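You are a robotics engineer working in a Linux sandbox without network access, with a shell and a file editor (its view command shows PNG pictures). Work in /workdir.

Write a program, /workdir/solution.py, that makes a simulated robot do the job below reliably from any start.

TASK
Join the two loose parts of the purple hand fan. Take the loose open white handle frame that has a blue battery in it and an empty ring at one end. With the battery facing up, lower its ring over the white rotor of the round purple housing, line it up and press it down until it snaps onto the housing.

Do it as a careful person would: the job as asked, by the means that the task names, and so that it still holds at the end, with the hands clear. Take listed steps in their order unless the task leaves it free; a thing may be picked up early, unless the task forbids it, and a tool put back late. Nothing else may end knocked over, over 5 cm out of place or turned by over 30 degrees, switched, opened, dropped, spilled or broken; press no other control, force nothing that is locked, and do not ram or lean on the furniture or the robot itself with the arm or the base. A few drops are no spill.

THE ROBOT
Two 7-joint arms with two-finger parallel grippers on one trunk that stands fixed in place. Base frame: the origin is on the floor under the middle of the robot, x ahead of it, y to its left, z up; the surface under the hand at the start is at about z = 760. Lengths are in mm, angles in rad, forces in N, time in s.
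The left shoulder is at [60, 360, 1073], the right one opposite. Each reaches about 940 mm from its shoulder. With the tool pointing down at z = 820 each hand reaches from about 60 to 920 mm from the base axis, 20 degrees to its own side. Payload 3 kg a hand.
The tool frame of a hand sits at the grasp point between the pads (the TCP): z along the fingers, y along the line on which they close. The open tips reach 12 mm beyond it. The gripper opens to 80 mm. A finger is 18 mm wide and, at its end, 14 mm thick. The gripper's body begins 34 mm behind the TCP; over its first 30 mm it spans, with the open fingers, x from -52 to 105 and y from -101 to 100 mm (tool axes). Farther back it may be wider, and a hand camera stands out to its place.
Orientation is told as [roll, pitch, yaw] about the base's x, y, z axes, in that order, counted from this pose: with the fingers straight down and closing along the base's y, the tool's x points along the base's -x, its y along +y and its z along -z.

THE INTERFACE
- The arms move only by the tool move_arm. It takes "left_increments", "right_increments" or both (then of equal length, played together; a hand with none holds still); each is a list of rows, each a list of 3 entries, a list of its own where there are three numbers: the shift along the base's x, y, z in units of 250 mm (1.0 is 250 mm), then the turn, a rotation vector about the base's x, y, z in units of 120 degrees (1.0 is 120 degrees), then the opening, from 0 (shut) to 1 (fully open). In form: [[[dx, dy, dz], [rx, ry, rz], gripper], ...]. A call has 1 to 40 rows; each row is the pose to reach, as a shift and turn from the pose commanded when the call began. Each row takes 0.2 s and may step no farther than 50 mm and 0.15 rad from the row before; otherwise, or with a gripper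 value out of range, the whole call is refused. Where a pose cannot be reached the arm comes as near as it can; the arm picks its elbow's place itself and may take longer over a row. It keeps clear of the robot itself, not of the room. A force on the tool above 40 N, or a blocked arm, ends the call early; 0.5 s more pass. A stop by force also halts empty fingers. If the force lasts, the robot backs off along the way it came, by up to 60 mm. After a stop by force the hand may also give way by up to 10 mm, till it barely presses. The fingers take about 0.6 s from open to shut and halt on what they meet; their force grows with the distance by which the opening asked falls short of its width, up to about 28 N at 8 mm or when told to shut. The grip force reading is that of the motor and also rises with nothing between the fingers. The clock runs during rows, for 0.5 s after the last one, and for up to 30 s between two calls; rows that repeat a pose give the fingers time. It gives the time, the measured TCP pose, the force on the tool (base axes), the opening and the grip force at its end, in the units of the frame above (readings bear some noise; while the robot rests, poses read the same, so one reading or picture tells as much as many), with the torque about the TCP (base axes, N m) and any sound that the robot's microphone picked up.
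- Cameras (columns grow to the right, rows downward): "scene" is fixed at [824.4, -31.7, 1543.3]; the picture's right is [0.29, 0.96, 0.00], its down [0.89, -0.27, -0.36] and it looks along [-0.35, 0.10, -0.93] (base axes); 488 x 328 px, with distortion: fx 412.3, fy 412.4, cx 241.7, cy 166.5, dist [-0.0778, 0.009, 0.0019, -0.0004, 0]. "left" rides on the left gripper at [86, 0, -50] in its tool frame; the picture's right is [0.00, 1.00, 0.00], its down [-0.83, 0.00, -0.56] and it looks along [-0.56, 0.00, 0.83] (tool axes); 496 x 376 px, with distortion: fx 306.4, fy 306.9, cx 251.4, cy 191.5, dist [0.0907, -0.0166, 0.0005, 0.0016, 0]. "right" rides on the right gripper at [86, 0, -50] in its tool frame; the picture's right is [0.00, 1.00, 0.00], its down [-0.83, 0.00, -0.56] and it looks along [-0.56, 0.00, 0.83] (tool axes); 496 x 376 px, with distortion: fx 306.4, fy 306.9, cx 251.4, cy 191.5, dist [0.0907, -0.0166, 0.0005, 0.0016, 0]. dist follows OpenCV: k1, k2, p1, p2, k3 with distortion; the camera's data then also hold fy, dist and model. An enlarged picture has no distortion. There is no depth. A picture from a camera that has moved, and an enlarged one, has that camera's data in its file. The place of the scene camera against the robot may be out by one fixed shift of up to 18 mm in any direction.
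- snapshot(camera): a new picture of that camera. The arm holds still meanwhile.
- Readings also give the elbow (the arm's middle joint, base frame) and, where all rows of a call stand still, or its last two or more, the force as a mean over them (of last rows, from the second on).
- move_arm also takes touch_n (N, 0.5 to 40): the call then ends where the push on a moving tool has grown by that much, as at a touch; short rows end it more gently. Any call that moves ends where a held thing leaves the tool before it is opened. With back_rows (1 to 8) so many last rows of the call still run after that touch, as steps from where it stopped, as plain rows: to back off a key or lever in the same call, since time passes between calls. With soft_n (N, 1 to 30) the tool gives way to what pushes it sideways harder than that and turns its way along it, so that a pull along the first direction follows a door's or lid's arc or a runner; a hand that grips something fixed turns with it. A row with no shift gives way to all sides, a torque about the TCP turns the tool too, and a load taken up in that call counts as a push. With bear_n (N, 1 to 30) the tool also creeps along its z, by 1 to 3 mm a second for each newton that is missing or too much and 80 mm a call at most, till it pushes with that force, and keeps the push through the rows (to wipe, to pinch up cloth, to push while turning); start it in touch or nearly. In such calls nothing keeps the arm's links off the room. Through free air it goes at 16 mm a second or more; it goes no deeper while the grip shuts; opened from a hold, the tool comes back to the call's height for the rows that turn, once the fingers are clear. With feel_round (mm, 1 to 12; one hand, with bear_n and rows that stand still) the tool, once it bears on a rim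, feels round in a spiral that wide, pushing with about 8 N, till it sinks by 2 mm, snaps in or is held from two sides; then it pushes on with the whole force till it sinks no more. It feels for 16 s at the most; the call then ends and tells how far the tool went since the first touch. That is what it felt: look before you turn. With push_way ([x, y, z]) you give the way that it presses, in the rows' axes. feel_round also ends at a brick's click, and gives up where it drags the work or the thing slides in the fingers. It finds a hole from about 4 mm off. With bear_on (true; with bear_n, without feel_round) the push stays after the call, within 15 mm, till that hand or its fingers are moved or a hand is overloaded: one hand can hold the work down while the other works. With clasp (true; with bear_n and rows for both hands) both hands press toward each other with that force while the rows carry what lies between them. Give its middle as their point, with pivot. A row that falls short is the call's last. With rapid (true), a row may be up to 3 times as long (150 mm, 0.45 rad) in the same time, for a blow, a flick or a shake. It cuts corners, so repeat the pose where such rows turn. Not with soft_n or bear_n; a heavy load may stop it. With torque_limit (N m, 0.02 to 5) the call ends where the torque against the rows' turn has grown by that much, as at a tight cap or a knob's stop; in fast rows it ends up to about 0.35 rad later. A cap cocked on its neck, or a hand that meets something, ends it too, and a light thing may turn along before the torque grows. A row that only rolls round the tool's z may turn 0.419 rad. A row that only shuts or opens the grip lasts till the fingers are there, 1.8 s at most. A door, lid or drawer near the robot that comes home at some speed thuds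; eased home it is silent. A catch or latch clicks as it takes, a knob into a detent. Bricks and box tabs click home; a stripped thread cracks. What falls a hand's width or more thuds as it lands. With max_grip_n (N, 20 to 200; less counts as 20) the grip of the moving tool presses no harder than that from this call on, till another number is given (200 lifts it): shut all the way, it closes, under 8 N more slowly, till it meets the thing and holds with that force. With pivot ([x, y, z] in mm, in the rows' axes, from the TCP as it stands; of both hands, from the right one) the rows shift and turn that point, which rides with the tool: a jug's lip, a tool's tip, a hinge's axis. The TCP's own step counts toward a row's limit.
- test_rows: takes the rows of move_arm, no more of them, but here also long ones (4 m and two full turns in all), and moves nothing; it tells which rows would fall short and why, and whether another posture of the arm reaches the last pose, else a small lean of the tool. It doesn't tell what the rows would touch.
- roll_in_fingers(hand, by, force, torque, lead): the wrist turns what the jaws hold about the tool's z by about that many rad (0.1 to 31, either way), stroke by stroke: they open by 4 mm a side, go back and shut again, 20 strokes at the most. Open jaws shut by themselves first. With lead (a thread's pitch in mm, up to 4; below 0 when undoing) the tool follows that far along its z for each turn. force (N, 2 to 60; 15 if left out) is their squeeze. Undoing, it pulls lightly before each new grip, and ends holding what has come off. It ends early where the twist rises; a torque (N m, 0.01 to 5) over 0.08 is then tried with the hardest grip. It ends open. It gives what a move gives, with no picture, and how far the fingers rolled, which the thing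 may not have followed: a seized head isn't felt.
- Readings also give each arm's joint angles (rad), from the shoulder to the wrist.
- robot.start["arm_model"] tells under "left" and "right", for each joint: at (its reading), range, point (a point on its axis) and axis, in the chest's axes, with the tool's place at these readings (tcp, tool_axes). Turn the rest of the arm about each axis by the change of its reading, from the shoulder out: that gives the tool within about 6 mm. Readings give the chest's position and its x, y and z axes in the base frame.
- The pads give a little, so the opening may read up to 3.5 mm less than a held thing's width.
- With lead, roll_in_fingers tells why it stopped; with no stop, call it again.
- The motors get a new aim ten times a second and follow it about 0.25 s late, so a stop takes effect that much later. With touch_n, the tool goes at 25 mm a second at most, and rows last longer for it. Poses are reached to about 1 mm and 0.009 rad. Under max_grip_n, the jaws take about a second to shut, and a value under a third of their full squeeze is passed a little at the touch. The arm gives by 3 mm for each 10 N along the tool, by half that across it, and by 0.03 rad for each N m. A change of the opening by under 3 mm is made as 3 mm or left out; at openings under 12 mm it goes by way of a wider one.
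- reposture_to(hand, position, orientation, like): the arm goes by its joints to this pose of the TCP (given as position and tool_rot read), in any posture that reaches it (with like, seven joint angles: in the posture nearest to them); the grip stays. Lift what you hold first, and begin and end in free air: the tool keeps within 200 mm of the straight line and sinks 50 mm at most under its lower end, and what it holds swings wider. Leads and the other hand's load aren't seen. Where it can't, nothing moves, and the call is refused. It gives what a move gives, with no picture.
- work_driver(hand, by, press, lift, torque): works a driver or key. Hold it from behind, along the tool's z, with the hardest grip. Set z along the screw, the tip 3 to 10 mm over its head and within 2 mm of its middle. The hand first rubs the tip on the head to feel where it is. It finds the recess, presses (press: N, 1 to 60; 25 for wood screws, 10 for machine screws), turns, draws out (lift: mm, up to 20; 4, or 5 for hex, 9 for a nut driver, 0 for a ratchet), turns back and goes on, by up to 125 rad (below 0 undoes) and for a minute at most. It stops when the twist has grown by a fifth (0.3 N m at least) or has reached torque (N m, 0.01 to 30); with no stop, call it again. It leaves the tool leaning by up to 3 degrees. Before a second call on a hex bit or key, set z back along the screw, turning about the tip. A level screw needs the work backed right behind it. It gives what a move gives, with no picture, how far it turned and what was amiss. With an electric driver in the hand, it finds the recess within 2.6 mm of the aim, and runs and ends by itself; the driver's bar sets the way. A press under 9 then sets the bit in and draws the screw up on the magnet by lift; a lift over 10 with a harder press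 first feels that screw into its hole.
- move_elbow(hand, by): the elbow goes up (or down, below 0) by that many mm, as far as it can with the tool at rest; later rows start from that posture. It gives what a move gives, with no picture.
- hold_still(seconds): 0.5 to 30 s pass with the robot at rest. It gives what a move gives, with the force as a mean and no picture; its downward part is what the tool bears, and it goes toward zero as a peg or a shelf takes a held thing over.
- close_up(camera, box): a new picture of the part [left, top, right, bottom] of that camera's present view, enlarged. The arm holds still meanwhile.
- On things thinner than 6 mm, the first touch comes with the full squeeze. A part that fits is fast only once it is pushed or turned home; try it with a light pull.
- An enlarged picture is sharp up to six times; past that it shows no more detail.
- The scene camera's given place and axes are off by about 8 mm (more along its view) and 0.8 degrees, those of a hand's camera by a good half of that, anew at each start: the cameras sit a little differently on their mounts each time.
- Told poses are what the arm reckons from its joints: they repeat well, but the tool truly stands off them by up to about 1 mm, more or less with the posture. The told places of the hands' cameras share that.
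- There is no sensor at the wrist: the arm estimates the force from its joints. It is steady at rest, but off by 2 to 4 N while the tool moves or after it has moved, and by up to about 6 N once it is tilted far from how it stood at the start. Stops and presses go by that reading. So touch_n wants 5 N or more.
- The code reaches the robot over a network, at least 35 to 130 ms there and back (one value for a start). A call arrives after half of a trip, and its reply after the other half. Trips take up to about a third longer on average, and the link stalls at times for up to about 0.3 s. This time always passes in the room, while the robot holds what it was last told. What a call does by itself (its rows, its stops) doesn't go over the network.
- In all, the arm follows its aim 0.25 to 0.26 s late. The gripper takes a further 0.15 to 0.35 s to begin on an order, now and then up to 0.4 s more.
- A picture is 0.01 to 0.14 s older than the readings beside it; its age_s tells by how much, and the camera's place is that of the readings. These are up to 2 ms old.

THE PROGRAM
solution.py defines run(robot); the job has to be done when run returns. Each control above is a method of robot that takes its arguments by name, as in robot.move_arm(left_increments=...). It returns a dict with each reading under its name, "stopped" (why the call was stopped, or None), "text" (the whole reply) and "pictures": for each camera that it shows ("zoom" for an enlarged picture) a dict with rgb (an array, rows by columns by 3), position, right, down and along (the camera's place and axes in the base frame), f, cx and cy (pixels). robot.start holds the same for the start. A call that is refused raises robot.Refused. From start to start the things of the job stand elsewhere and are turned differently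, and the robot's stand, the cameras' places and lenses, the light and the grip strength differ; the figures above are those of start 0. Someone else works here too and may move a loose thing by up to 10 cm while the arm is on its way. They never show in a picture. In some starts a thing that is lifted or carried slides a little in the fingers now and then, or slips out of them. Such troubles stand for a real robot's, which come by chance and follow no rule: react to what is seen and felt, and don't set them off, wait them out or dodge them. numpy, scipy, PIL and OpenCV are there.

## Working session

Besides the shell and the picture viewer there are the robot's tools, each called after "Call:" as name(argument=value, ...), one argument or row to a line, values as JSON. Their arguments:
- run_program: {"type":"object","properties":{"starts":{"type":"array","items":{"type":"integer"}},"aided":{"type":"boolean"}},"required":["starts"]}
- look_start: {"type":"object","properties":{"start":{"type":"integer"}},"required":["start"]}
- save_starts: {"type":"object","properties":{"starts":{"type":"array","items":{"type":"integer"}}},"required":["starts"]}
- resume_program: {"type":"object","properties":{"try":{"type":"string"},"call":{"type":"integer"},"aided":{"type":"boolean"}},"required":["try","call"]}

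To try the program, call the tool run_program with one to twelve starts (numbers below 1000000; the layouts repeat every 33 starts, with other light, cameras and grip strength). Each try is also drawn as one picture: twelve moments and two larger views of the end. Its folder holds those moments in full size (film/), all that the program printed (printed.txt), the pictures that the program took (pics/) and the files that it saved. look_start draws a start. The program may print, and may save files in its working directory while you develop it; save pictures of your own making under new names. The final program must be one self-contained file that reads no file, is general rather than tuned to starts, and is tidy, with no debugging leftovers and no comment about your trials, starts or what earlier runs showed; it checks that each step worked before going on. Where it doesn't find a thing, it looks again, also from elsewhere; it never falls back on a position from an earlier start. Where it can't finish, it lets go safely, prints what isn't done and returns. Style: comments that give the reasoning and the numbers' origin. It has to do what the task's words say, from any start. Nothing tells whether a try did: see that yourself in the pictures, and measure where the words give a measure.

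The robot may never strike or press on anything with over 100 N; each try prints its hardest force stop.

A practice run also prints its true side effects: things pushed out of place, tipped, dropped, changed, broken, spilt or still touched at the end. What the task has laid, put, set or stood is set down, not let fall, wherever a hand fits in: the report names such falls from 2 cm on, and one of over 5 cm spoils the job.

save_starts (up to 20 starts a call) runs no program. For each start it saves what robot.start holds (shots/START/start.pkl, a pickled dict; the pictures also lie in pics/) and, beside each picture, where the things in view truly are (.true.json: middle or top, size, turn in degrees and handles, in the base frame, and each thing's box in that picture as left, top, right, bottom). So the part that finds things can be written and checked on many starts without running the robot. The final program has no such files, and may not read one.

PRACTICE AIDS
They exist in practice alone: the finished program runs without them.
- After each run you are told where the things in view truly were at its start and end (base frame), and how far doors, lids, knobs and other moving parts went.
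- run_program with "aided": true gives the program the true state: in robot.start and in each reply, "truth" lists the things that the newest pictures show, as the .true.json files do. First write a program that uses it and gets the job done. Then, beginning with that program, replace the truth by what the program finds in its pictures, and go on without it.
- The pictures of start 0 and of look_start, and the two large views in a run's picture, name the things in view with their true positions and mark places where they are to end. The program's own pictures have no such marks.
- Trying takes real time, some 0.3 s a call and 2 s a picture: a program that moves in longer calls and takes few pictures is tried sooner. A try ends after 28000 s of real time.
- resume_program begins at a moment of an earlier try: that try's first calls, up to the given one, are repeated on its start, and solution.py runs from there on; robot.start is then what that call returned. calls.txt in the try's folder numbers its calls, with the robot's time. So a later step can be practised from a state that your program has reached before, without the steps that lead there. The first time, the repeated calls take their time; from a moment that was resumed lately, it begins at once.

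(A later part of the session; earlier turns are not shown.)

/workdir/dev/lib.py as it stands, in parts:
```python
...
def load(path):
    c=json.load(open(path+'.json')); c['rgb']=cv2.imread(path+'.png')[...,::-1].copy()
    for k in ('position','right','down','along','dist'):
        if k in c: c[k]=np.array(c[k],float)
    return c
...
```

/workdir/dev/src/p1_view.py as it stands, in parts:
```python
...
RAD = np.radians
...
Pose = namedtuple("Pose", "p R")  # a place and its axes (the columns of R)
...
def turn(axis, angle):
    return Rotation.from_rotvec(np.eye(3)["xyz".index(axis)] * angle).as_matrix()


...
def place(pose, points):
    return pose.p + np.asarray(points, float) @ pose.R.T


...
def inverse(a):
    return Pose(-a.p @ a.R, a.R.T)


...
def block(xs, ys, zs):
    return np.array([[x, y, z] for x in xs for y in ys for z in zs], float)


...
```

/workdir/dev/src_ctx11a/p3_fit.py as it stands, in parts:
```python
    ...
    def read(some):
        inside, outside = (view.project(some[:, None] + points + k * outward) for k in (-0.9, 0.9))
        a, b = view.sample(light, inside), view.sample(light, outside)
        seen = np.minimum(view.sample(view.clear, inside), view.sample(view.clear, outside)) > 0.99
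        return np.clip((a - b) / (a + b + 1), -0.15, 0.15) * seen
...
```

```bash
cd /workdir && cat dev/src/p7_job.py
```

```text
# ----------------------------------------------------------------------------------- the job

Survey = namedtuple("Survey", "middle views")
RING_MIDDLE = np.array([0, 0, RING_FOOT])
ATTEMPTS = 20


def rubbing(stance, width):
    """A level spiral out from the stance, and back."""
    return [stance._replace(p=stance.p + width * k * way(13 * k)) for k in np.linspace(0.35, 1, 14)] + [stance]


class Job:
    def __init__(self, robot):
        self.robot = robot
        self.arms = [Arm(robot, "left"), Arm(robot, "right")]
        self.mounts = Mounts()
        self.surveys, self.map, self.plan = [], None, None
        self.housing = self.frame = None      # where they were last seen
        self.taken_from = None                # where the frame last lay well
        self.home = None                      # the housing before this program moved it
        self.doubt = 0                        # how far the housing may be from there
        self.hold = None                      # how the frame is or was last held
        self.in_hand = None                   # while it is held: its pose in that tool's axes
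        self.tips = [0.]                      # and by how much it may have tipped from that pose
        self.ring_is_on = False               # whether the ring has come down onto the housing
        self.astray = False                   # whether the frame may have fallen and lie anyhow
        self.parked = set()

    @property
    def table(self):
        return self.mounts.table

    @property
    def snapped(self):
        return any(arm.heard_snap for arm in self.arms)

    def carried(self):
        return chain(self.hold.arm.tool, self.in_hand)

    def load(self, sag=0.):
        """The undersides of the hand and the held frame, in the tool's axes; its heavy end may sag."""
        frame = place(self.in_hand, FOOTPRINT)
        tips = [*self.tips, sag * np.sign(self.hold.at - BALANCE_AT)]
        return np.concatenate([hand_points(2 * WALL_OUT)] + [frame @ turn("y", tip) for tip in tips])

    def planner(self):
        return Planner(self.arms, self.map, self.housing, self.frame)

    # ---- moving

    def park(self, arm):
        if arm not in self.parked:
            angle = RAD(20) * np.sign(arm.shoulder[1])
            rest = Stance(arm.shoulder * [1, 1, 0] + 550 * way(angle) + (self.table + 270) * UP, angle, 0.)
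            if arm.move(*arm.route(arm.unwound(rest), self.table + 200), opening=80.) or arm.is_twisted():
                arm.reposture(rest)
            self.parked.add(arm)

    def go(self, arm, stance, opening=80., sequel=None):
        """Take an empty hand to the stance, over everything on the table."""
        self.park(self.arms[arm is self.arms[0]])
        self.parked.discard(arm)
        arm.travel(arm.unwound(stance, sequel), self.table + TALLEST + 40, opening=opening)

    def step(self, arm, *stances, **options):
        stop = arm.move(*stances, **options)
        if stop:
            raise Trouble(f"the {arm.side} arm was stopped: {stop}")

    def set_fingers(self, arm, opening):
        arm.play([arm.aim] * 5, opening)

    # ---- looking

    def bare_picture(self, arm):
        return self.mounts.correct(View(self.robot.snapshot(camera=arm.side)["pictures"][arm.side], arm.side))

    def picture(self, arm):
        view = self.bare_picture(arm)
        view.hide_fingers(arm.tool, arm.read("finger_gap"))
        return view

    def close_up(self, arm, point, size):
        """An enlarged picture that reaches about size mm to each side of the point."""
        whole = View(self.robot.start["pictures"][arm.side], arm.side)
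        whole.told = chain(arm.tool, Pose(CAMERA_AT, CAMERA_AXES))
        limits = np.array(whole.clear.shape[::-1])
        half = np.minimum(size * pixels_per_mm(self.mounts.correct(whole), point) / limits[1], 0.5) * limits
        middle = np.clip(whole.project(point), half, limits - half)
        box = [int(v) for v in np.r_[middle - half, middle + half]]
        view = View(self.robot.close_up(camera=arm.side, box=box)["pictures"]["zoom"], arm.side)
        self.mounts.correct(view).hide_fingers(arm.tool, arm.read("finger_gap"))
        return view

    def look_through_ring(self):
        """Measure how the frame sits in the fingers; returns the view with the frame masked."""
        arm = self.hold.arm
        view = self.bare_picture(arm)               # the ring is in front of the fingers
        fit = fit_held_frame(view, self.carried())
        if fit is None:
            self.tips = RAD([-45, -20, 0, 20, 45])      # tipped any farther, it meets the gripper
            raise Trouble("the ring is not where the hand should hold it")
        self.in_hand = chain(inverse(arm.tool), fit.pose)
        view.hide_frame(fit.pose)
        view.hide_fingers(arm.tool, arm.read("finger_gap"))
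        return view

    def viewpoint(self, arms, point, distance, pitches, other_yaw=None):
        """The easiest (arm, stance) that looks at the point; if it can, well apart from other_yaw."""
        options = []
        for arm in arms:
            for angle in RAD(np.arange(0, 360, 15)):
                for k, pitch in enumerate(pitches):
                    stance = arm.unwound(looking_at(point, distance, angle, pitch))
                    cost = 3 * k + 0.3 * abs(stance.yaw - arm.aim.yaw) + np.linalg.norm(point - arm.shoulder) / 100
                    if other_yaw is not None:
                        cost += 15 * max(RAD(75) - abs(wrap(angle - other_yaw)), 0)
                    options.append((cost + 2 * arm.strain(stance), arm, stance))
        cost, arm, stance = min(options, key=lambda option: option[0])
        if not np.isfinite(cost):
            raise OutOfSight("no hand can look there")
        return arm, stance

    def survey(self, spot, reuse=90):
        """Three pictures from 400 mm above the spot, 60 mm apart, unless some near it are at hand."""
        spot = np.r_[spot[:2], self.table]
        for survey in self.surveys:
            if np.linalg.norm(survey.middle - spot) < reuse:
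                return survey
        arm, stance = self.viewpoint(self.arms, spot, 400, [CAMERA_SLANT, RAD(20)])
        self.go(arm, stance)
        views = [self.picture(arm)]
        for side in (1, -1):
            self.step(arm, stance._replace(p=stance.p - 60 * way(arm.azimuth(stance.p) + side * np.pi / 4)))
            views.append(self.picture(arm))
        self.surveys.append(Survey(spot, views))
        return self.surveys[-1]

    def spots(self, last, guesser, offset):
        """Where to look for a part: where it was, where the scene camera has it, then all over."""
        if last is not None:
            yield place(last, offset)
        for fresh in (False, True):
            if fresh:
                for arm in self.arms:
                    self.park(arm)
            scene = (self.robot.snapshot(camera="scene") if fresh else self.robot.start)["pictures"]["scene"]
            for _, guess in guesser(View(scene), (650, 0), (400, 800), self.table)[:2]:
                yield place(guess, offset)
        for y in (-150, 150, -450, 450):
            for x in (780, 550):
                yield np.array([x, y, self.table])

    def guesses(self, last, guesser, offset, least):
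        """Likely poses of a part, from the hand cameras' surveys of one spot after another."""
        tried = []
        for spot in self.spots(last, guesser, offset):
            try:
                survey = self.survey(spot)
            except OutOfSight:
                continue
            if not any(survey is other for other in tried):
                tried.append(survey)
                view = self.mounts.correct(survey.views[0])
                found = guesser(view, survey.middle, 240, self.table)
                yield from (guess for score, guess in found[:2] if score > least)

    def inspect_housing(self, guess, arms):
        """From straight above, where the notch shows, and then from another side."""
        point = guess.p + RIM_Z * UP
        arm, stance = self.viewpoint(arms, point, 165, [CAMERA_SLANT, RAD(24)])
        self.go(arm, stance)
        first = self.close_up(arm, point, 55)
        fit = fit_housing(first, guess, self.mounts.margin(arm.side) + 2, from_above=True)
        if fit is None:
            return None
        self.go(*self.viewpoint([arm], point, 165, [RAD(10), RAD(22), CAMERA_SLANT], stance.yaw))
        second = self.close_up(arm, point, 55)
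        again = fit_housing(second, fit.pose, self.mounts.margin(arm.side))
        return again and self.mounts.learn([first, second], [fit.pose, again.pose], RIM_Z)

    def find_housing(self):
        last = self.housing
        for guess in self.guesses(last, housing_guesses, [0, 0, 0], 0.1):
            found = self.inspect_housing(guess, self.arms)
            if found:
                if last is None or not close_to(last, found, 12):
                    self.home = found
                self.doubt = 0
                return found
        raise DeadEnd("the purple housing was not found")

    def find_frame(self):
        # In full view the frame scores about 0.5, other round things under 0.2.
        for guess in self.guesses(self.frame, frame_guesses, [50, 0, 0], 0.2):
            return guess
        self.astray = self.frame is not None
        raise DeadEnd("the frame was not found lying with its battery up")

    def draw_map(self):
        surveys = [[self.mounts.correct(view) for view in survey.views] for survey in self.surveys]
        self.map = TableMap(surveys, self.table, self.housing, self.frame)

    def look_round(self):
        self.surveys = []
        self.housing = self.find_housing()
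        self.frame = self.taken_from = self.find_frame()
        # Each part needs the map all round it.
        for point in (self.housing.p, place(self.frame, [50, 0, 0])):
            with suppress(OutOfSight):
                self.survey(point)
        self.draw_map()
        # Whatever the map does not show counts as tall, and the hand needs 150 mm round the housing.
        distances = np.linalg.norm(self.map.unknown - self.housing.p, axis=1)
        if (distances < 150).any():
            with suppress(OutOfSight):
                self.survey(self.map.unknown[distances.argmin()], reuse=0)
            self.draw_map()

    # ---- acting

    def shift_housing(self, shift):
        """Make room for the handle, hardly lifting, so that the cooling plate stays flat."""
        arm = shift.arm
        if not self.mounts.knows(arm.side) and not self.inspect_housing(self.housing, [arm]):
            raise Trouble("the housing has been moved")
        self.go(arm, shift.grip._replace(p=shift.grip.p + 75 * UP + 20 * way(shift.grip.yaw)), WIDE, shift.grip)
        fit = fit_housing(self.picture(arm), self.housing, 4)
        if fit is None:
            raise Trouble("the housing has been moved")
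        slip = (fit.pose.p - self.housing.p) * [1, 1, 0]
        turns = arm.aim.yaw - shift.grip.yaw
        path = [Stance(s.p + slip, s.yaw + turns, s.pitch) for s in shift.path]
        self.step(arm, path[0].raised(36))
        self.step(arm, path[0], stride=6, touch_n=10)
        self.set_fingers(arm, 0.)
        try:
            if abs(arm.read("finger_gap") - 2 * RIM_OUT) > 4:
                raise Trouble("the fingers did not close on the housing")
            self.step(arm, *[s.raised(3) for s in path], path[-1], stride=4, touch_n=15)
        finally:
            self.set_fingers(arm, WIDE)
            swing = turn("z", arm.aim.yaw - path[0].yaw)
            self.housing = Pose(np.r_[arm.tool.p[:2], self.table], swing @ self.housing.R)
        self.step(arm, arm.aim.raised(40), stride=10)
        found = self.inspect_housing(self.housing, [arm])
        if found is None:
            raise Trouble("the housing is not where it was put")
        self.housing = found

    def pick_frame(self, hold):
        arm = hold.arm
        views, poses = [], []
        grip = holding(self.frame, hold)
        if not self.mounts.knows(arm.side):
            self.go(*self.viewpoint([arm], place(self.frame, [40, 0, RING_Z]), 200,
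                                    [CAMERA_SLANT, RAD(20), RAD(5)], grip.yaw))
            views.append(self.picture(arm))
        # From here, and leaning a little more, the whole ring is in view.
        above = holding(self.frame, Hold(arm, min(hold.lean + RAD(12), LEANS.max()), GRIP_AT)).raised(75)
        self.go(arm, arm.within_reach(above), sequel=grip)
        views.append(self.picture(arm))
        for view in views:
            fit = fit_frame(view, self.frame, self.mounts.margin(arm.side), 0)
            if fit is None:
                self.astray = True
                raise Trouble("the frame has been moved")
            poses.append(fit.pose)
        self.frame = self.taken_from = self.mounts.learn(views, poses, RING_Z)
        self.take_frame(hold)

    def take_frame(self, hold):
        arm = hold.arm
        grip = arm.facing(holding(self.frame, hold))
        self.step(arm, grip.raised(70), opening=NARROW)
        self.step(arm, grip.raised(25))
        if arm.move(grip, stride=6, touch_n=8) or arm.read("ft_force")[2] > 4:
            if arm.tool.p[2] > grip.p[2] + 3:
                raise Trouble("a finger came down on something")
            self.step(arm, arm.aim.raised(2.5))       # the jaws must not scrape over the table
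        self.set_fingers(arm, 0.)
        if abs(arm.read("finger_gap") - 2 * WALL_OUT) > 2.5:
            self.set_fingers(arm, NARROW)
            self.astray = True
            raise Trouble("the fingers did not close on the frame")
        self.hold, self.in_hand, self.tips = hold, chain(inverse(arm.tool), self.frame), [0.]

    def aim_for(self, goal):
        """The stance that brings the held frame to the goal, making up for the arm's present lag."""
        arm, now = self.hold.arm, self.carried()
        aim = Stance(arm.aim.p, arm.aim.yaw + wrap(heading(goal) - heading(now)),
                     arm.aim.pitch + pitch_of(goal) - pitch_of(now))
        ring = place(self.in_hand, RING_MIDDLE)
        wanted = place(arm.aim.pose, ring) + place(goal, RING_MIDDLE) - place(now, RING_MIDDLE)
        return aim._replace(p=wanted - aim.pose.R @ ring)

    def carry(self, goal):
        """Take the frame to a stance, as low as its way allows, so that a slip does no harm."""
        arm = self.hold.arm
        goal = arm.unwound(goal)
        start, *route = self.planner().route(arm, goal, self.in_hand)
        route = [start] + [arm.within_reach(s) for s in route]
        # It keeps 7 mm over what the map shows, even if it slides in the fingers on the way,
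        # and as much over things too flat for the map and over a housing that has been lost.
        level, sagging = (np.array([place(s.pose, self.load(sag)) for s in route]) for sag in (0., RAD(22)))
        unseen = self.table + (ROTOR_Z if self.doubt else LOWEST)
        lifts = 7 + np.maximum(self.map.obstacles(8, housing=self.housing)(sagging), unseen - level[..., 2].min(1))
        route = [s.raised(mm) for s, mm in zip(route, ndimage.maximum_filter1d(lifts, 3))]
        self.step(arm, *route, goal, stride=18)

    def let_go(self):
        arm = self.hold.arm
        self.frame, self.in_hand = self.carried(), None
        self.set_fingers(arm, NARROW)
        self.step(arm, arm.aim.raised(35), stride=8)

    def put_frame_down(self, spot):
        """A frame that has tipped in the fingers is levelled again by the table."""
        arm = self.hold.arm
        down = holding(spot, self.hold)
        self.carry(down.raised(self.table + 14 - place(down.pose, self.load())[:, 2].min()))
        arm.move(arm.facing(down).raised(-1), stride=3, touch_n=12)
        self.let_go()
        self.frame = spot

    def ring_to(self, height):
        """The stance that has the ring level at this height over the housing."""
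        arm = self.hold.arm
        stance = self.aim_for(lifted(self.housing, height))
        if not LEANS.min() - RAD(4) < stance.pitch < LEANS.max() + RAD(4) or not arm.reaches(stance):
            raise Trouble("the frame has tipped too far in the fingers")
        return stance

    def see_housing(self, view):
        fit = fit_housing(view, self.housing, 2) or fit_housing(view, self.housing, 7)
        if fit:
            self.housing = standing(fit.pose, self.table)
        return bool(fit)

    def line_up(self):
        """Ring and housing are measured in one picture, so the camera's own errors cancel."""
        arm = self.hold.arm
        if not self.see_housing(self.look_through_ring()):
            # The ring may hide the rim: go to where the rim shows through it.
            ring = place(self.carried(), RING_MIDDLE)
            sight = ring - place(arm.tool, CAMERA_AT)
            wanted = self.housing.p + RIM_Z * UP + sight * (HOVER_Z + RING_Z - RIM_Z) / sight[2]
            self.step(arm, arm.aim._replace(p=arm.aim.p + wanted - ring), stride=15)
            if not self.see_housing(self.look_through_ring()):
                self.doubt = 100
                raise Trouble("the housing has been moved")
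        for _ in range(4):
            off = chain(inverse(self.housing), self.carried())
            if np.hypot(*off.p[:2]) < 1.5 and abs(heading(off)) < RAD(1.5) and abs(pitch_of(off)) < RAD(2):
                return
            self.step(arm, self.ring_to(HOVER_Z), stride=15)
            self.see_housing(self.look_through_ring())
        raise Trouble("the ring does not stay over the housing")

    def lower_ring(self):
        """Down over the rotor, to just above the rim."""
        arm = self.hold.arm
        self.line_up()
        if self.map.obstacles(2)(place(self.ring_to(SEAT_Z).pose, hand_points(NARROW))) > 0:
            raise Trouble("held like this, the frame leaves the hand no room")
        for height in (HOVER_Z - 6, SEAT_Z + 14, SEAT_Z + 9, SEAT_Z + 6):
            self.step(arm, self.ring_to(height), stride=5, touch_n=8)

    def seat_ring(self):
        """The fit is closer than the arm's aim, so the ring is rubbed round till it drops in."""
        arm = self.hold.arm
        self.ring_is_on = True
        for width in (0, 2.2, 3):
            # Aiming 1 mm too low makes the arm push with 5 to 10 N; more would tip the frame.
            if arm.move(self.ring_to(SEAT_Z - 1), stride=1.5, touch_n=18) is None and width:
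                self.step(arm, *rubbing(arm.aim, width))
            self.look_through_ring()
            # Lying on the rim, the ring stands 2.5 to 3 mm higher than in its seat.
            if place(self.carried(), [RING_IN, 0, 0])[2] < self.table + SEAT_Z + 1.7:
                break
        self.let_go()

    def see_frame_on_housing(self, arm):
        """Let go, the frame rests on the sill and with its tail on the table, 7 degrees off level."""
        guess = nudge(lifted(self.housing, SEAT_Z), np.array([0, 0, 0, 0, RAD(7), 0]), np.array([RIM_OUT, 0, 0]))
        point = place(guess, [20, 0, RING_Z])
        stance = looking_at(point, 170, heading(guess), RAD(20))
        if not np.isfinite(arm.strain(stance)):
            _, stance = self.viewpoint([arm], point, 170, [CAMERA_SLANT, RAD(20)])
        up = np.array([SEAT_Z * UP, np.zeros(3)])
        for shift in (3, 7):
            self.go(arm, stance)
            view = self.picture(arm)
            fit = fit_frame(view, guess, shift, RAD(6), past_rotor(view, self.housing, FRAME_EDGES + up) - up)
            if fit:
                self.frame = fit.pose
                self.housing = standing(Pose(place(fit.pose, RING_MIDDLE), fit.pose.R), self.table)
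                return
            _, stance = self.viewpoint([arm], point, 170, [CAMERA_SLANT, RAD(20)], stance.yaw)
        raise Trouble("the frame is not seen on the housing")

    def press_ring(self):
        """Press on the ring itself with both fingertips; pushed by its handle, it only tips."""
        self.ring_is_on, self.astray = False, True      # unless it snaps in, it has to be set anew
        arm = self.plan.press.arm
        self.see_frame_on_housing(arm)
        stance = pressing(self.housing, self.plan.press)
        self.go(arm, stance.raised(25), NARROW, stance)
        stance = arm.facing(stance)
        self.step(arm, stance.raised(9), stride=8, touch_n=10)
        arm.move(stance.raised(-25), stride=1.5, touch_n=24)      # the catches take at about 18 N
        self.step(arm, stance.raised(30), stride=8)
        if not self.snapped:
            raise Trouble("the ring did not snap in")
        self.see_frame_on_housing(arm)

    def housing_comes_along(self):
        """Lift the frame by 8 mm: the rotor keeps its place in the picture only if it rises too."""
        arm = self.hold.arm
        before = self.picture(arm)
        self.step(arm, arm.aim.raised(8), stride=2)
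        after = self.picture(arm)
        rotor = level_grid(self.housing.p, 14, 0.5, self.table + ROTOR_Z - 5)
        lift = after.camera.p - before.camera.p
        (was, stayed, rose), known = zip(before.lay_flat(rotor), after.lay_flat(rotor), after.lay_flat(rotor + lift))
        known = np.all(known, 0)
        return np.abs(rose - was)[known].sum() < np.abs(stayed - was)[known].sum()

    def lay_frame_flat(self, hold, floor_side):
        """Take a frame that leans on something, or stands on its side, to a bare spot."""
        arm = hold.arm
        grip = holding(self.frame, hold)
        self.go(arm, grip.raised(55), 62., grip)
        arm.move(arm.facing(grip), stride=5, touch_n=8)
        self.set_fingers(arm, 0.)
        self.hold, self.in_hand, self.tips = hold, chain(inverse(arm.tool), self.frame), RAD([-12, 0, 12])
        gap, down = arm.read("finger_gap"), arm.aim
        if not BATTERY_Z - 6 < gap < 2 * WALL_OUT + 8:
            self.let_go()
            raise Trouble("the fingers did not close on the fallen frame")
        if np.linalg.norm(self.frame.p - self.housing.p) < 12:
            if self.housing_comes_along():        # then the ring sticks in it and needs only the press
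                self.step(arm, down, stride=2)
                self.ring_is_on = True
                return self.let_go()
            self.step(arm, down.raised(ROTOR_Z), stride=4)
        spot, _ = self.planner().resting_place(self.frame, RIM_OUT + 25, [(0, hold)])
        spot = spot or self.taken_from
        if gap > BATTERY_Z + 5:
            return self.put_frame_down(spot)
        # On its side it is pushed over by its upper wall, and falls 22 mm toward its floor.
        across = floor_side * spot.R[:, 1]
        self.put_frame_down(Pose(spot.p - 22 * across, spot.R))
        beside = arm.aim.raised(-11)
        self.step(arm, beside, beside._replace(p=beside.p + 46 * across), stride=4, touch_n=10)
        self.frame = spot

    def lies_flat(self, view):
        """Whether the frame lies flat where its battery was seen, its ring at either end."""
        for pose in (self.frame, nudge(self.frame, np.array([0, 0, 0, 0, 0, np.pi]), BATTERY_MIDDLE * way(0))):
            fit = fit_frame(view, pose, self.mounts.margin(view.side), RAD(9))
            if fit:
                self.frame = standing(fit.pose, self.table)
                return fit.pose.R[2, 2] > np.cos(RAD(4)) and fit.pose.p[2] < self.table + SEAT_Z / 2
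        return False

    def recover_frame(self):
        """See how a fallen frame lies, until it lies flat or with its ring in the housing."""
        for _ in range(4):
            survey = self.survey(place(self.frame, [BATTERY_MIDDLE, 0, 0]), reuse=0)
            sightings = (frame_by_battery(view, self.frame, 200, self.table) for view in survey.views)
            self.frame, _ = next(filter(None, sightings), (self.frame, 0))
            hold = self.planner().rescue_hold()
            if hold is None:
                break
            arm = hold.arm
            self.go(*self.viewpoint([arm], place(self.frame, [BATTERY_MIDDLE, 0, BATTERY_Z]), 230, [CAMERA_SLANT]))
            view = self.picture(arm)
            sighting = frame_by_battery(view, self.frame, 70, self.table)
            if sighting is None:
                break
            self.frame, floor_side = sighting
            if self.lies_flat(view):
                break
            self.lay_frame_flat(hold, floor_side)
            if self.ring_is_on:
                break
        self.astray = False

    def pass_frame_on(self, planner):
        """Lay the frame where a hand that can set it on the housing can take it."""
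        seating = planner.seating_holds(self.housing)[:6] or [(0, self.plan.hold)]
        spot, hold = planner.resting_place(self.frame, RIM_OUT + 15, planner.picking_holds()[:6], seating)
        if spot is None:
            raise DeadEnd("the frame cannot be brought into reach of the hand that has to set it")
        self.pick_frame(hold)
        self.put_frame_down(spot)

    def make_ready(self):
        """Bring both parts to where one hand can join them."""
        for _ in range(5):
            planner = self.planner()
            plan = self.plan = planner.plan(self.home)
            if plan is None:
                raise DeadEnd("there is no room or reach to set the frame on the housing")
            if plan.shift:
                self.shift_housing(plan.shift)
            elif not plan.direct:
                self.pass_frame_on(planner)
            else:
                return
        raise Trouble("the parts do not come to lie as planned")

    def attempt(self):
        if self.astray and not self.ring_is_on:
            self.recover_frame()
        if not self.ring_is_on:
            self.look_round()
            self.make_ready()
            self.pick_frame(self.plan.hold)
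            self.carry(self.ring_to(HOVER_Z))
            self.lower_ring()
            self.seat_ring()
        self.press_ring()

    def lay_frame_aside(self):
        arm = self.hold.arm
        if arm.read("finger_gap") < BATTERY_Z - 6:
            self.frame, self.in_hand, self.astray = self.carried(), None, True
        elif self.ring_is_on:
            self.let_go()
        else:
            spot, _ = self.planner().resting_place(self.carried(), RIM_OUT + 15 + self.doubt, [(0, self.hold)])
            self.put_frame_down(spot or self.taken_from)

    def clear_hands(self):
        """Lay down a frame that is still held, and lift both hands off the table's things."""
        for _ in range(3):
            try:
                if self.in_hand:
                    self.lay_frame_aside()
            except Trouble as reason:
                print(f"While laying the frame down: {reason}.")
        if self.in_hand:
            arm = self.hold.arm
            arm.move(arm.aim.raised(self.table - arm.aim.p[2]), stride=3, touch_n=8)
            self.frame, self.in_hand, self.astray = self.carried(), None, True
            self.set_fingers(arm, NARROW)
        for arm in self.arms:
            if arm.aim.p[2] < self.table + TALLEST + 30:
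                arm.move(arm.aim.raised(self.table + TALLEST + 40 - arm.aim.p[2]), stride=15)
            if arm.is_twisted():
                self.park(arm)


def run(robot):
    job = Job(robot)
    troubles = []

    def try_to(step, *arguments):
        try:
            step(*arguments)
        except (Trouble, robot.Refused) as trouble:
            print(f"Trouble: {trouble}.")
            troubles.append(trouble)

    for _ in range(ATTEMPTS):
        try_to(job.attempt)
        try_to(job.clear_hands)
        # A dead end may come from a poor look; only the fourth one is believed.
        if job.snapped or sum(isinstance(trouble, DeadEnd) for trouble in troubles) == 4:
            break
    for arm in job.arms:
        try_to(job.park, arm)
    print("The frame is snapped onto the housing." if job.snapped else
          "Not done: the frame is not snapped onto the housing.")
```

```bash
cd /workdir && cat dev/flat155.py; ls dev/mapcache | wc -l; ls -d 053_start155 runs/* 2>/dev/null | tail -8; cat /tmp/before.txt | head -80
```

```text
exec(open('dev/lib.py').read())
d=sys.argv[1]; c=np.array([float(sys.argv[2]),float(sys.argv[3])]); names=sys.argv[4:]
ims=[]
for n in names:
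    v=View(load(d+'/pics/'+n),'right'); g=level_grid(c,100,0.5,763)
    rgb,k=v.lay_flat(g); im=np.ascontiguousarray(rgb[...,::-1].astype('u1').transpose(1,0,2))
    cv2.putText(im,n,(5,20),0,0.6,(0,255,255),2); ims.append(im)
mont(ims,4)
62
runs/061_start155
runs/062_start155
runs/063_start0
runs/063_start122
runs/063_start155
runs/063_start23
runs/063_start99
runs/064_start155
L0 99 shift(l0,-6/-5=8mm,17deg,c8) join(r0,c0,room0) 1s
L0 66 shift(l0,-6/-5=8mm,17deg,c8) join(r0,c0,room0) 1s
L1 100 shift(r0,-13/6=14mm,17deg,c21) relay join(r0,c0,room0) 3s
L1 67 shift(r0,-13/6=14mm,17deg,c21) relay join(r0,c0,room0) 3s
L2 134 shift(r0,-25/17=30mm,26deg,c68) relay join(r0,c12,room12) 2s
L2 101 shift(r0,-29/24=37mm,26deg,c93) relay join(r0,c12,room12) 2s
L2 68 shift(r0,-25/17=30mm,26deg,c68) relay join(r0,c12,room12) 2s
L2 35 shift(r0,-29/24=37mm,26deg,c93) relay join(r0,c12,room12) 2s
L2 101 shift(r0,-29/24=37mm,26deg,c93) relay join(r0,c12,room12) 2s
L2 2 shift(r0,-29/24=37mm,26deg,c93) relay join(r0,c12,room12) 2s
L2 68 shift(r0,-25/17=30mm,26deg,c68) relay join(r0,c12,room12) 3s
L3 102 relay join(r-13,c6,room0) 2s
L3 69 relay join(r-13,c6,room0) 3s
L4 70 shift(r0,-6/-5=8mm,17deg,c10) join(l7,c3,room0) 1s
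L4 103 shift(r0,-6/-5=8mm,17deg,c10) join(l7,c2,room0) 1s
L5 71 relay join(r0,c0,room0) 5s
L5 104 relay join(r0,c1,room0) 4s
L6 105 shift(r0,-9/-9=13mm,26deg,c8) join(r0,c0,room0) 1s
L6 72 shift(r0,-9/-9=13mm,26deg,c8) join(r0,c0,room0) 1s
L7 106 relay join(r0,c2,room0) 3s
L7 73 relay join(r0,c2,room0) 4s
L8 74 relay join(r0,c1,room0) 4s
L8 107 relay join(r0,c1,room0) 4s
L9 108 join(r0,c0,room0) 0s
L9 75 join(r0,c0,room0) 0s
L10 76 join(l7,c4,room0) 0s
L11 77 relay join(r0,c0,room0) 5s
L12 78 shift(r18,10/-17=20mm,0deg,c29) relay join(r0,c4,room0) 8s
L13 13 shift(r10,14/-15=21mm,-9deg,c27) relay join(r-7,c5,room0) 6s
L13 79 shift(r0,8/3=8mm,-17deg,c36) relay join(r-17,c14,room0) 4s
L13 112 shift(r10,5/-9=10mm,0deg,c28) relay join(r-13,c8,room0) 4s
L13 145 shift(r10,4/2=4mm,-9deg,c31) relay join(r-13,c10,room0) 4s
L14 113 shift(r-10,-9/-9=13mm,26deg,c28) relay join(r0,c5,room0) 3s
L14 14 shift(r-10,-9/-9=13mm,26deg,c30) relay join(r-7,c6,room0) 3s
L14 80 shift(r-10,-9/-9=13mm,26deg,c28) relay join(r0,c5,room0) 4s
L14 113 shift(r10,-4/-17=18mm,26deg,c25) relay join(r0,c2,room0) 3s
L15 81 shift(l0,8/3=8mm,-17deg,c8) join(r0,c0,room0) 0s
L16 82 shift(r10,9/-7=11mm,-9deg,c21) relay join(r0,c0,room0) 4s
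L17 83 join(r7,c2,room0) 0s
L18 84 shift(r0,-9/-9=13mm,26deg,c12) join(l7,c3,room0) 1s
L19 85 shift(r0,9/-7=11mm,-9deg,c15) join(l20,c7,room0) 1s
L20 86 join(l-17,c9,room0) 1s
L21 87 relay join(r0,c0,room0) 3s
L22 88 join(r-7,c2,room0) 0s
L23 89 join(r0,c0,room0) 0s
L24 24 relay join(r0,c0,room0) 6s
L24 90 relay join(r0,c0,room0) 9s
L25 124 shift(r0,-9/-9=13mm,26deg,c11) join(r0,c1,room0) 1s
L25 91 shift(r0,-4/-17=18mm,26deg,c11) join(r0,c0,room0) 2s
L25 25 shift(r0,-9/-9=13mm,26deg,c11) join(r0,c1,room0) 2s
L26 125 shift(r10,-6/-5=8mm,17deg,c34) relay join(r-17,c13,room0) 7s
L26 26 shift(r10,-6/-5=8mm,17deg,c34) relay join(r-17,c13,room0) 7s
L26 92 shift(r10,-6/-5=8mm,17deg,c34) relay join(r-17,c13,room0) 5s
L27 93 join(l20,c5,room0) 0s
L27 27 join(l14,c4,room0) 0s
L28 94 relay join(r0,c0,room0) 4s
L29 29 shift(l0,8/3=8mm,-17deg,c8) join(r0,c0,room0) 1s
L29 95 shift(l0,8/3=8mm,-17deg,c8) join(r0,c0,room0) 1s
L30 96 relay join(r0,c0,room0) 4s
L31 130 relay join(r0,c0,room0) 3s
L32 98 join(l-13,c6,room0) 0s
L32 32 join(l-13,c6,room0) 0s
```

```bash
cd /workdir && cat dev/lib.py; python - <<'E'
import json,glob
print(open(sorted(glob.glob('shots/23/pics/*scene.true.json'))[0]).read()[:2500])
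E
```

```text
import json,glob,os,sys,numpy as np,cv2
for f in sorted(glob.glob('/workdir/dev/src/p[1-6]_*.py')): exec(open(f).read())
np.set_printoptions(precision=2,suppress=True,linewidth=200)
def load(path):
    c=json.load(open(path+'.json')); c['rgb']=cv2.imread(path+'.png')[...,::-1].copy()
    for k in ('position','right','down','along','dist'):
        if k in c: c[k]=np.array(c[k],float)
    return c
MOUNT_R=np.array([[0,1,0],[-.8277,0,-.5613],[-.5613,0,.8277]]).T
def tool_of(v):
    R=v.told.R@MOUNT_R.T; return Pose(v.told.p-R@[86,0,-50],R)
def draw(v,pose,edges,S=2,col=(0,0,255),im=None):
    if im is None:
        im=cv2.resize((v.rgb[...,::-1]*(0.4+0.6*v.clear[...,None])).astype('u1'),None,fx=S,fy=S,interpolation=cv2.INTER_CUBIC)
    for p in v.project(place(pose,edges[:,0])): cv2.circle(im,tuple(np.round((p+.5)*S-.5).astype(int).tolist()),1 if S>1 else 0,col,-1)
    return im
def mont(ims,cols,out='/workdir/dev/m.png'):
    ims=[cv2.resize(i,ims[0].shape[1::-1]) for i in ims]; ims+=[ims[0]*0]*(-len(ims)%cols); cv2.imwrite(out,np.vstack([np.hstack(ims[i:i+cols]) for i in range(0,len(ims),cols)]))
def show(P): return np.r_[P.p,np.degrees(Rotation.from_matrix(P.R).as_euler('xyz'))]
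import pickle
def unview(d):
    v=View.__new__(View); v.__dict__.update(d); v.rgb=d['rgb'].astype('f4'); v.clear=d['clear'].astype('f4'); v.told=Pose(*d['told']); v.camera=Pose(*d['camera']); return v
def runlog(n):
    return pickle.load(open(glob.glob(('/workdir/runs/%03d_*/log.pkl'%n if isinstance(n,int) else '/workdir/runs/%03d_start%s/log.pkl'%(int(n.split('.')[0]),n.split('.')[1])))[0],'rb'))
from collections import namedtuple
Survey = namedtuple("Survey", "middle views parts")
class FakeRobot:
    def __init__(s,n): s.start=pickle.load(open('/workdir/shots/%d/start.pkl'%n,'rb'))
def unplan(e):
    _,sv,table,h,f,home=e
    return [[unview(x) for x in vs] for vs in sv],table,Pose(*h),f and Pose(*f),Pose(*home)
def mapim(M,sv,h,f,S=2,box=(450,1050,-600,600)):
    rgb=np.zeros(M.grid.shape,'f4')
    for s in sv:
        a,k=s[0].lay_flat(M.grid); rgb[k]=a[k]
    hm=cv2.applyColorMap(np.clip(M.heights*3.5,0,255).astype('u1'),cv2.COLORMAP_JET)
    hm[(M.heights<7)]=60; hm[(M.heights<7)&M.bare]=(0,110,0); hm[(M.inside==0)&(M.heights<7)]=0
    ph=M.parts(h,f)>0; hm[ph&~ndimage.binary_erosion(ph)]=255
    r0,c0=M.cells(np.array([box[0],box[2],0.])); r1,c1=M.cells(np.array([box[1],box[3],0.]))
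    cr=lambda a: cv2.resize(np.ascontiguousarray(a[r0:r1,c0:c1].transpose(1,0,2)),None,fx=S,fy=S,interpolation=cv2.INTER_NEAREST)
    return np.vstack([cr(rgb[...,::-1].astype('u1')),cr(hm)])
{"time_s": 0.0, "things": [{"name": "motor housing", "centre": [705.0, -83.0, 773.0], "size": [59.0, 59.0, 26.0], "yaw": 151.0, "tilt": 0, "foot_top_z": [760.0, 786.0], "box": [203, 98, 233, 128]}, {"name": "square hanging loop", "centre": [593.0, -262.0, 761.0], "size": [31.0, 28.0, 4.0], "yaw": 159.0, "tilt": 0, "foot_top_z": [759.0, 764.0]}, {"name": "fan rotor", "centre": [705.0, -83.0, 793.0], "moves": "turns", "axis": [0.0, 0.0, 1.0], "pivot": [705.0, -83.0, 790.0], "now": 0.0, "shut_open": [0.0, 360.0], "box": [208, 103, 227, 123]}, {"name": "screw tray", "centre": [709.0, -396.0, 773.0], "size": [82.0, 114.0, 27.0], "yaw": -131.0, "tilt": 0, "foot_top_z": [760.0, 787.0], "box": [304, -4, 348, 32]}, {"name": "battery cell", "centre": [733.0, 3.0, 772.0], "size": [18.0, 65.0, 18.0], "yaw": -135.0, "tilt": 0, "foot_top_z": [763.0, 781.0], "box": [174, 118, 184, 151]}, {"name": "motor plug", "centre": [711.0, -22.0, 763.0], "size": [6.0, 8.0, 6.0], "yaw": 139.0, "tilt": 0, "foot_top_z": [760.0, 766.0]}, {"name": "screw tray", "centre": [634.0, -443.0, 773.0], "size": [82.0, 114.0, 27.0], "yaw": -129.0, "tilt": 0, "foot_top_z": [760.0, 787.0]}, {"name": "motor lead", "centre": [718.0, -44.0, 775.0], "corners": [[715.0, -64.0, 776.0], [711.0, -22.0, 766.0], [711.0, -22.0, 766.0], [715.0, -64.0, 776.0]], "top_z": 782.0}, {"name": "round hanging loop", "centre": [800.0, -147.0, 769.0], "size": [31.0, 33.0, 4.0], "yaw": -115.0, "tilt": 7, "foot_top_z": [765.0, 774.0], "box": [198, 48, 215, 66]}, {"name": "cooling plate", "centre": [751.0, -81.0, 762.0], "size": [20.0, 20.0, 4.0], "yaw":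 85.0, "tilt": 0, "foot_top_z": [760.0, 764.0], "box": [195, 92, 209, 105]}, {"name": "handle frame", "centre": [757.0, -22.0, 771.0], "size": [54.0, 157.0, 21.0], "yaw": -135.0, "tilt": 0, "foot_top_z": [760.0, 781.0], "box": [164, 77, 192, 156]}, {"name": "fan button", "centre": [755.0, -44.0, 768.0], "handles": [[754.0, -45.0, 768.0]], "moves": "slides", "axis": [0.71, 0.71, 0.0], "now": -0.0, "shut_open": [0.0, 1.0]}, {"name": "rear shell", "centre": [879.0, -185.0, 793.0], "size": [62.0, 160.0, 48.0], "yaw": -115.0, "tilt": 7, "foot_top_z": [759.0, 827.0], "box": [166, -5, 212, 55]}, {"name": "handle frame", "centre": [879.0, -185.0, 781.0], "size": [54.0, 157.0, 21.0], "yaw": -115.0, "tilt": 7, "foot_top_z": [760.0, 801.0]}, {"name": "fan rotor", "centre": [924.0, -206.0, 796.0], "moves": "turns", "axis": [-0.12, 0.05, 0.99], "pivot": [925.0, -206.0, 793.0], "now": -0.0
```

```bash
cd /workdir && cat > dev/t_lead.py <<'E'
exec(open('dev/lib.py').read())
for n in range(33):
    th=[]
    for f in sorted(glob.glob(f'shots/{n}/pics/*.true.json')): th+=json.load(open(f))['things']
    hs=[t for t in th if t['name']=='motor housing' and t['tilt']==0]
    fs=[t for t in th if t['name']=='handle frame' and t['tilt']==0]
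    if not hs: print(n,'no housing'); continue
    h=hs[0]; H=Pose(np.r_[h['centre'][:2],760.],turn('z',RAD(h['yaw']-90)))
    s=f'L{n}'
    for nm in ('motor plug','motor lead','cooling plate'):
        c=[place(inverse(H),t['centre']) for t in th if t['name']==nm]
        c=[x for x in c if np.linalg.norm(x[:2])<80]
        s+=f' {nm[-4:]} {np.round(c[0]) if c else None}'
    if fs:
        f=fs[0]; R=turn('z',RAD(f['yaw']-90)); F=Pose(np.r_[f['centre'][:2],760.]-R@[51.5,0,0],R)
        fing=place(F,block(np.linspace(47,65,7),np.r_[np.linspace(-37,-17,9),np.linspace(17,37,9)],[0]))
        q=place(inverse(H),fing)[:,:2]
        line=np.concatenate([np.linspace([30,0],[42,0],8),np.linspace([42,0],[56,24],16)])
        s+=f' finger-lead {np.linalg.norm(q[:,None]-line,axis=2).min():.0f}  circle {np.linalg.norm(q-[45,10],axis=1).min():.0f}'
    print(s)
E
python dev/t_lead.py; ls runs/053_start155 runs/053_start155/pics | head -80; cat runs/053_start155/printed.txt
```

```text
L0 plug [56. 25.  3.] lead [41.  8. 15.] late [ 23. -39.   2.] finger-lead 24  circle 30
L1 plug None lead None late None
L2 plug [56. 25.  3.] lead [40.  8. 15.] late [ 24. -40.   2.] finger-lead 328  circle 342
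L3 plug None lead None late None
L4 plug None lead None late None
L5 plug None lead [40.  8. 15.] late [ 23. -39.   2.]
L6 plug [56. 25.  3.] lead [40.  8. 15.] late [ 23. -39.   2.] finger-lead 64  circle 66
L7 plug [56. 25.  3.] lead [41.  8. 15.] late [ 23. -39.   2.]
L8 plug None lead None late None
L9 plug None lead None late None
L10 plug [57. 23.  3.] lead [41.  7. 15.] late [ 23. -40.   2.]
L11 plug [55. 18.  4.] lead [42.  9. 18.] late [ 23. -39.   2.] finger-lead 263  circle 278
L12 plug [56. 24.  3.] lead [41.  7. 15.] late None finger-lead 257  circle 266
L13 plug None lead None late None finger-lead 329  circle 340
L14 plug None lead None late None
L15 plug [ 48.  17. -11.] lead [38.  5. 10.] late [ 24. -40.   2.] finger-lead 58  circle 63
L16 plug [56. 24.  3.] lead [41.  6. 15.] late [ 23. -40.   2.] finger-lead 231  circle 248
L17 plug None lead None late None
L18 plug None lead None late None finger-lead 44  circle 58
L19 plug [56. 24.  3.] lead [40.  8. 15.] late [ 24. -39.   2.] finger-lead 53  circle 57
L20 plug [56. 24.  3.] lead [40.  8. 15.] late [ 23. -39.   2.] finger-lead 346  circle 355
L21 plug [56. 25.  3.] lead [40.  7. 15.] late [ 23. -39.   2.] finger-lead 182  circle 190
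L22 plug None lead None late None
L23 plug [56. 24.  3.] lead [40.  8. 15.] late [ 24. -39.   2.] finger-lead 1  circle 3
L24 plug None lead None late None
L25 plug None lead None late None
L26 plug None lead None late None
L27 plug None lead None late None
L28 plug [56. 25.  3.] lead [40.  7. 15.] late [ 24. -39.   2.] finger-lead 105  circle 114
L29 plug [56. 25.  3.] lead [40.  8. 15.] late [ 23. -39.   2.] finger-lead 87  circle 91
L30 plug [56. 25.  3.] lead [40.  8. 15.] late [ 23. -40.   2.]
L31 plug [56. 24.  3.] lead [40.  7. 15.] late [ 23. -40.   2.] finger-lead 204  circle 220
L32 plug [56. 25.  3.] lead [41.  8. 15.] late [ 23. -40.   2.] finger-lead 233  circle 250
runs/053_start155:
calls.txt
film
film.png
pics
printed.txt
solution.py

runs/053_start155/pics:
000_left.json
000_left.png
000_right.json
000_right.png
000_scene.json
000_scene.png
004_right.json
004_right.png
006_right.json
006_right.png
008_right.json
008_right.png
011_zoom.json
011_zoom.png
014_zoom.json
014_zoom.png
017_right.json
017_right.png
027_right.json
027_right.png
029_right.json
029_right.png
031_right.json
031_right.png
033_right.json
033_right.png
036_right.json
036_right.png
038_right.json
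038_right.png
040_right.json
040_right.png
043_zoom.json
043_zoom.png
045_zoom.json
045_zoom.png
048_right.json
048_right.png
059_right.json
059_right.png
061_right.json
061_right.png
063_right.json
063_right.png
066_right.json
066_right.png
069_right.json
069_right.png
071_right.json
071_right.png
073_right.json
073_right.png
076_zoom.json
076_zoom.png
078_zoom.json
078_zoom.png
081_right.json
081_right.png
088_right.json
088_right.png
090_right.json
090_right.png
097_right.json
097_right.png
101_right.json
101_right.png
105_right.json
105_right.png
110_right.json
110_right.png
117_right.json
Trouble: the right arm was stopped: stopped in row 8 (right hand): the held thing left the tool; the commanded pose is now the measured one.
Trouble: the right arm was stopped: stopped in row 5 (right hand): the held thing left the tool; the commanded pose is now the measured one.
The frame is snapped onto the housing.
```

```bash
cd /workdir && cat dev/t_routes.py; cat dev/x_debug.py; cat dev/x_resume.py; cat dev/ed.py; cat dev/t_cache.py; ls runs/064_start155
```

```text
exec(open('dev/lib.py').read())
import time
from multiprocessing import Pool
def one(d):
    E=[e for e in pickle.load(open(d+'/log.pkl','rb')) if e[0]=='plan']
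    if not E: return None
    sv,table,h,f,home=unplan(E[0]); M=TableMap(sv,table,h,f)
    r=FakeRobot(int(d.split('start')[1])%33); arms=[Arm(r,'left'),Arm(r,'right')]
    s=os.path.basename(d); home=h; routes=[]; f0=f
    def go(P,hold,f,goal):
        a=hold.arm; a.aim=a.unwound(holding(f,hold)); ih=chain(inverse(a.aim.pose),f); t=time.process_time()
        g=a.unwound(holding(goal,hold)); R=P.route(a,g,ih); t=time.process_time()-t
        st=[a.aim]+path_through([a.aim,g],16)
        routes.append([chain(x.pose,ih) for x in R])
        return ' n%d/%d risk%d/%d %.1fs'%(len(R),len(st),sum(P.fall_cost(x) for x in routes[-1]),sum(P.fall_cost(chain(x.pose,ih)) for x in st),t)
    for _ in range(4):
        P=Planner(arms,M,h,f); p=P.plan(home)
        if p is None: s+=' NOPLAN'; break
        if p.shift:
            a,b=p.shift.path[0],p.shift.path[-1]; h=Pose(np.r_[b.p[:2],table],turn('z',b.yaw-a.yaw)@h.R); s+=' shift'
        elif not p.direct:
            spot,hold=P.resting_place(f,RIM_OUT+15,P.picking_holds()[:6],P.seating_holds(h)[:6])
            if spot is None: s+=' NOREST'; break
            s+=' relay@%d'%hold.at+go(P,hold,f,lifted(spot,14)); f=spot
        else: s+=' join'+go(P,p.hold,f,lifted(h,HOVER_Z)); break
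    rgb=np.zeros(M.grid.shape,'f4')
    for x in sv:
        a,k=x[0].lay_flat(M.grid); rgb[k]=a[k]
    im=np.ascontiguousarray(rgb[...,::-1].astype('u1'))
    px=lambda q: np.stack(M.cells(q)[::-1],-1).astype(np.int32)
    for R,c in zip(routes[::-1],[(0,255,255),(0,0,255),(255,0,255)]):
        for x in R:
            a,b=px(place(x,[[0,0,0],[TAIL,0,0]])); cv2.line(im,tuple(a.tolist()),tuple(b.tolist()),c,1); cv2.circle(im,tuple(a.tolist()),2,c,-1)
    c=px((h.p+f0.p)/2); im=im[c[1]-150:c[1]+150,c[0]-125:c[0]+125].copy(); cv2.putText(im,d.split('start')[1],(3,15),0,.5,(255,255,255))
    return s,im
ds=[d for a in sys.argv[1:] for d in sorted(glob.glob('/workdir/runs/%s'%a))]
with Pool(4) as p: out=[o for o in p.map(one,ds) if o]
for s,_ in out: print(s)
mont([o[1] for o in out],6)
# ---- DEBUG wrappers (dev only)
import pickle as _pk, time as _time
np.set_printoptions(precision=2,suppress=True,linewidth=200)
_LOG=[]; _T0=_time.process_time()
def _show(P): return np.r_[P.p,np.degrees(Rotation.from_matrix(P.R).as_euler('xyz'))]
_f=open('log.txt','w')
def _log(*a):
    print(*a,file=_f); _f.flush()
def _pv(v):
    d=dict(v.__dict__); d['rgb']=d['rgb'].astype('u1'); d['clear']=d['clear']>0; d['told']=tuple(d['told']); d['camera']=tuple(d['camera']); return d
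def _wrapfit(name):
    g=globals()[name]
    def w(view,guess,*a,**k):
        r=g(view,guess,*a,**k)
        _log('  ',name,'guess',_show(guess),'->',r and (_show(r.pose),round(float(r.share),2),r.count))
        _LOG.append((name,_pv(view),tuple(guess),a,r and (tuple(r.pose),r.share,r.count)))
        return r
    globals()[name]=w
for _n in ('fit_housing','fit_frame','fit_held_frame'): _wrapfit(_n)
_LAST={}
_fb=frame_by_battery
def frame_by_battery(view,last,half,table):
    r=_fb(view,last,half,table); _log('   battery',r and (_show(r[0]),r[1])); _LOG.append(('battery',_pv(view),tuple(last),(half,table),r and (tuple(r[0]),r[1],0))); return r
def _wrapm(cls,name,post=None):
    g=getattr(cls,name)
    def w(self,*a,**k):
        if not post: _log(name,'t',_LAST.get('t'),'cpu',round(_time.process_time()-_T0))
        r=g(self,*a,**k)
        if post: post(self,r,*a,**k)
        return r
    setattr(cls,name,w)
for _n in ('look_round','survey','inspect_housing','shift_housing','pick_frame','put_frame_down','seat_ring','line_up','let_go','press_ring','clear_hands','carry','pass_frame_on','recover_frame','lay_frame_flat','lower_ring','see_frame_on_housing'): _wrapm(Job,_n)
def _truth(rep):
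    return ' '.join(f"{t['name'][:5]}{t['centre']}/{t['yaw']}/{t['tilt']}" for t in rep.get('truth') or [] if t['name'] in ('motor housing',) or (t['name']=='handle frame' and t['centre'][0]<870 and abs(t['centre'][0]-879)>2))
def _cool(rep):
    j=_LAST.get('job')
    if j and j.housing:
        for t in rep.get('truth') or []:
            if t['name'] in ('cooling plate','motor plug') and np.linalg.norm((np.array(t['centre'])-j.housing.p)[:2])<85:
                v=(t['name'],tuple(t['centre']),t['yaw'],t['tilt'])
                if v!=_LAST.get(t['name']): _LAST[t['name']]=v; _log('   COOLER',v)
def _pplay(self,r,stances,opening,**k):
    _cool(self.reading)
    _LAST['t']=self.reading['time']; j=_LAST.get('job')
    _log('     move',self.side[0],len(stances),stances[-1].p,np.degrees(stances[-1][1:]),'err',self.tool.p-stances[-1].p,'F',self.read('ft_force'),'gap',self.read('finger_gap'),'q3',self.read('joint angles')[2],'q7',self.read('joint angles')[6],r or '',self.reading.get('heard') or '',
         ('ring-h',_show(chain(inverse(j.housing),j.carried()))) if j and j.in_hand and np.linalg.norm((j.carried().p-j.housing.p)[:2])<10 else '',_truth(self.reading))
    if 'feel_round' in k: _log('  FEEL',self.reading['text'][:400])
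    if r=='out of reach': _log([l for l in self.reading['text'].split('\n') if 'out of reach' in l])
_wrapm(Arm,'play',_pplay)
_wrapm(Mounts,'learn',lambda s,r,*a:_log('   learn',_show(r),'L',s.offsets['left']*[1,1,1,57,57,57],'R',s.offsets['right']*[1,1,1,57,57,57],'table',round(s.table,2)))
def _pplan(s,r,home):
    _log('  PLAN',r and (round(float(r.cost),1),r.hold.arm.side,round(np.degrees(r.hold.lean)),r.direct,r.shift and (r.shift.arm.side,r.shift.path[-1].p-r.shift.path[0].p,round(np.degrees(r.shift.path[-1].yaw-r.shift.path[0].yaw)),round(np.degrees(r.shift.grip.pitch)))),'room',s.room_cost(s.housing))
    j=_LAST['job']; _LOG.append(('plan',[[_pv(x) for x in v.views] for v in j.surveys],j.table,tuple(s.housing),s.frame and tuple(s.frame),tuple(home)))
_wrapm(Planner,'plan',_pplan)
_wrapm(Planner,'resting_place',lambda s,r,*a:_log('  REST',r[0] and (_show(r[0]),r[1].arm.side,round(np.degrees(r[1].lean)),r[1].at)))
_wrapm(Job,'housing_comes_along',lambda s,r:_log('  ALONG',r))
_wrapm(Job,'__init__',lambda s,r,*a:_LAST.update(job=s))
_run=run
def run(robot):
    try: _run(robot)
    finally:
        _log('end t',_LAST.get('t'),'cpu',round(_time.process_time()-_T0)); _pk.dump(_LOG,open('log.pkl','wb'))
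_run2=run
def run(robot):
    robot.start["pictures"]={c:robot.snapshot(camera=c)["pictures"][c] for c in ("scene","left","right")}
    _run2(robot)
def sub(f,a,b,n=1):
    s=open(f).read(); assert s.count(a)>=1,(f,a); assert n!=1 or s.count(a)==1,(f,a,s.count(a)); open(f,'w').write(s.replace(a,b))
def cut(f,a,b,new=''):
    s=open(f).read(); i=s.index(a); j=s.index(b,i); open(f,'w').write(s[:i]+new+s[j:])
V,C,F,A,M,P,J=['/workdir/dev/src/'+n for n in 'p1_view.py p2_coarse.py p3_fit.py p4_arm.py p5_map.py p6_plan.py p7_job.py'.split()]
X,D='/workdir/dev/x_exp.py','/workdir/dev/x_debug.py'
exec(open('dev/lib.py').read())
from multiprocessing import Pool
def one(d):
    es=[e for e in pickle.load(open(d+'/log.pkl','rb')) if e[0]=='plan']
    if not es: return d
    sv,table,h,f,home=unplan(es[0])
    M=TableMap(sv,table,h,f); D={k:v for k,v in M.__dict__.items() if k!='grid'}
    D['inside']=D['inside'].astype('f4')
    pickle.dump((D,table,tuple(h),tuple(f)),open('dev/mapcache/'+os.path.basename(d)+'.pkl','wb'))
ds=[d for a in sys.argv[1:] for d in sorted(glob.glob('/workdir/runs/%s'%a)) if os.path.exists(d+'/log.pkl')]
with Pool(2) as p: print([x for x in p.imap(one,ds) if x])
calls.txt
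film
film.png
log.pkl
log.txt
pics
printed.txt
solution.py
```

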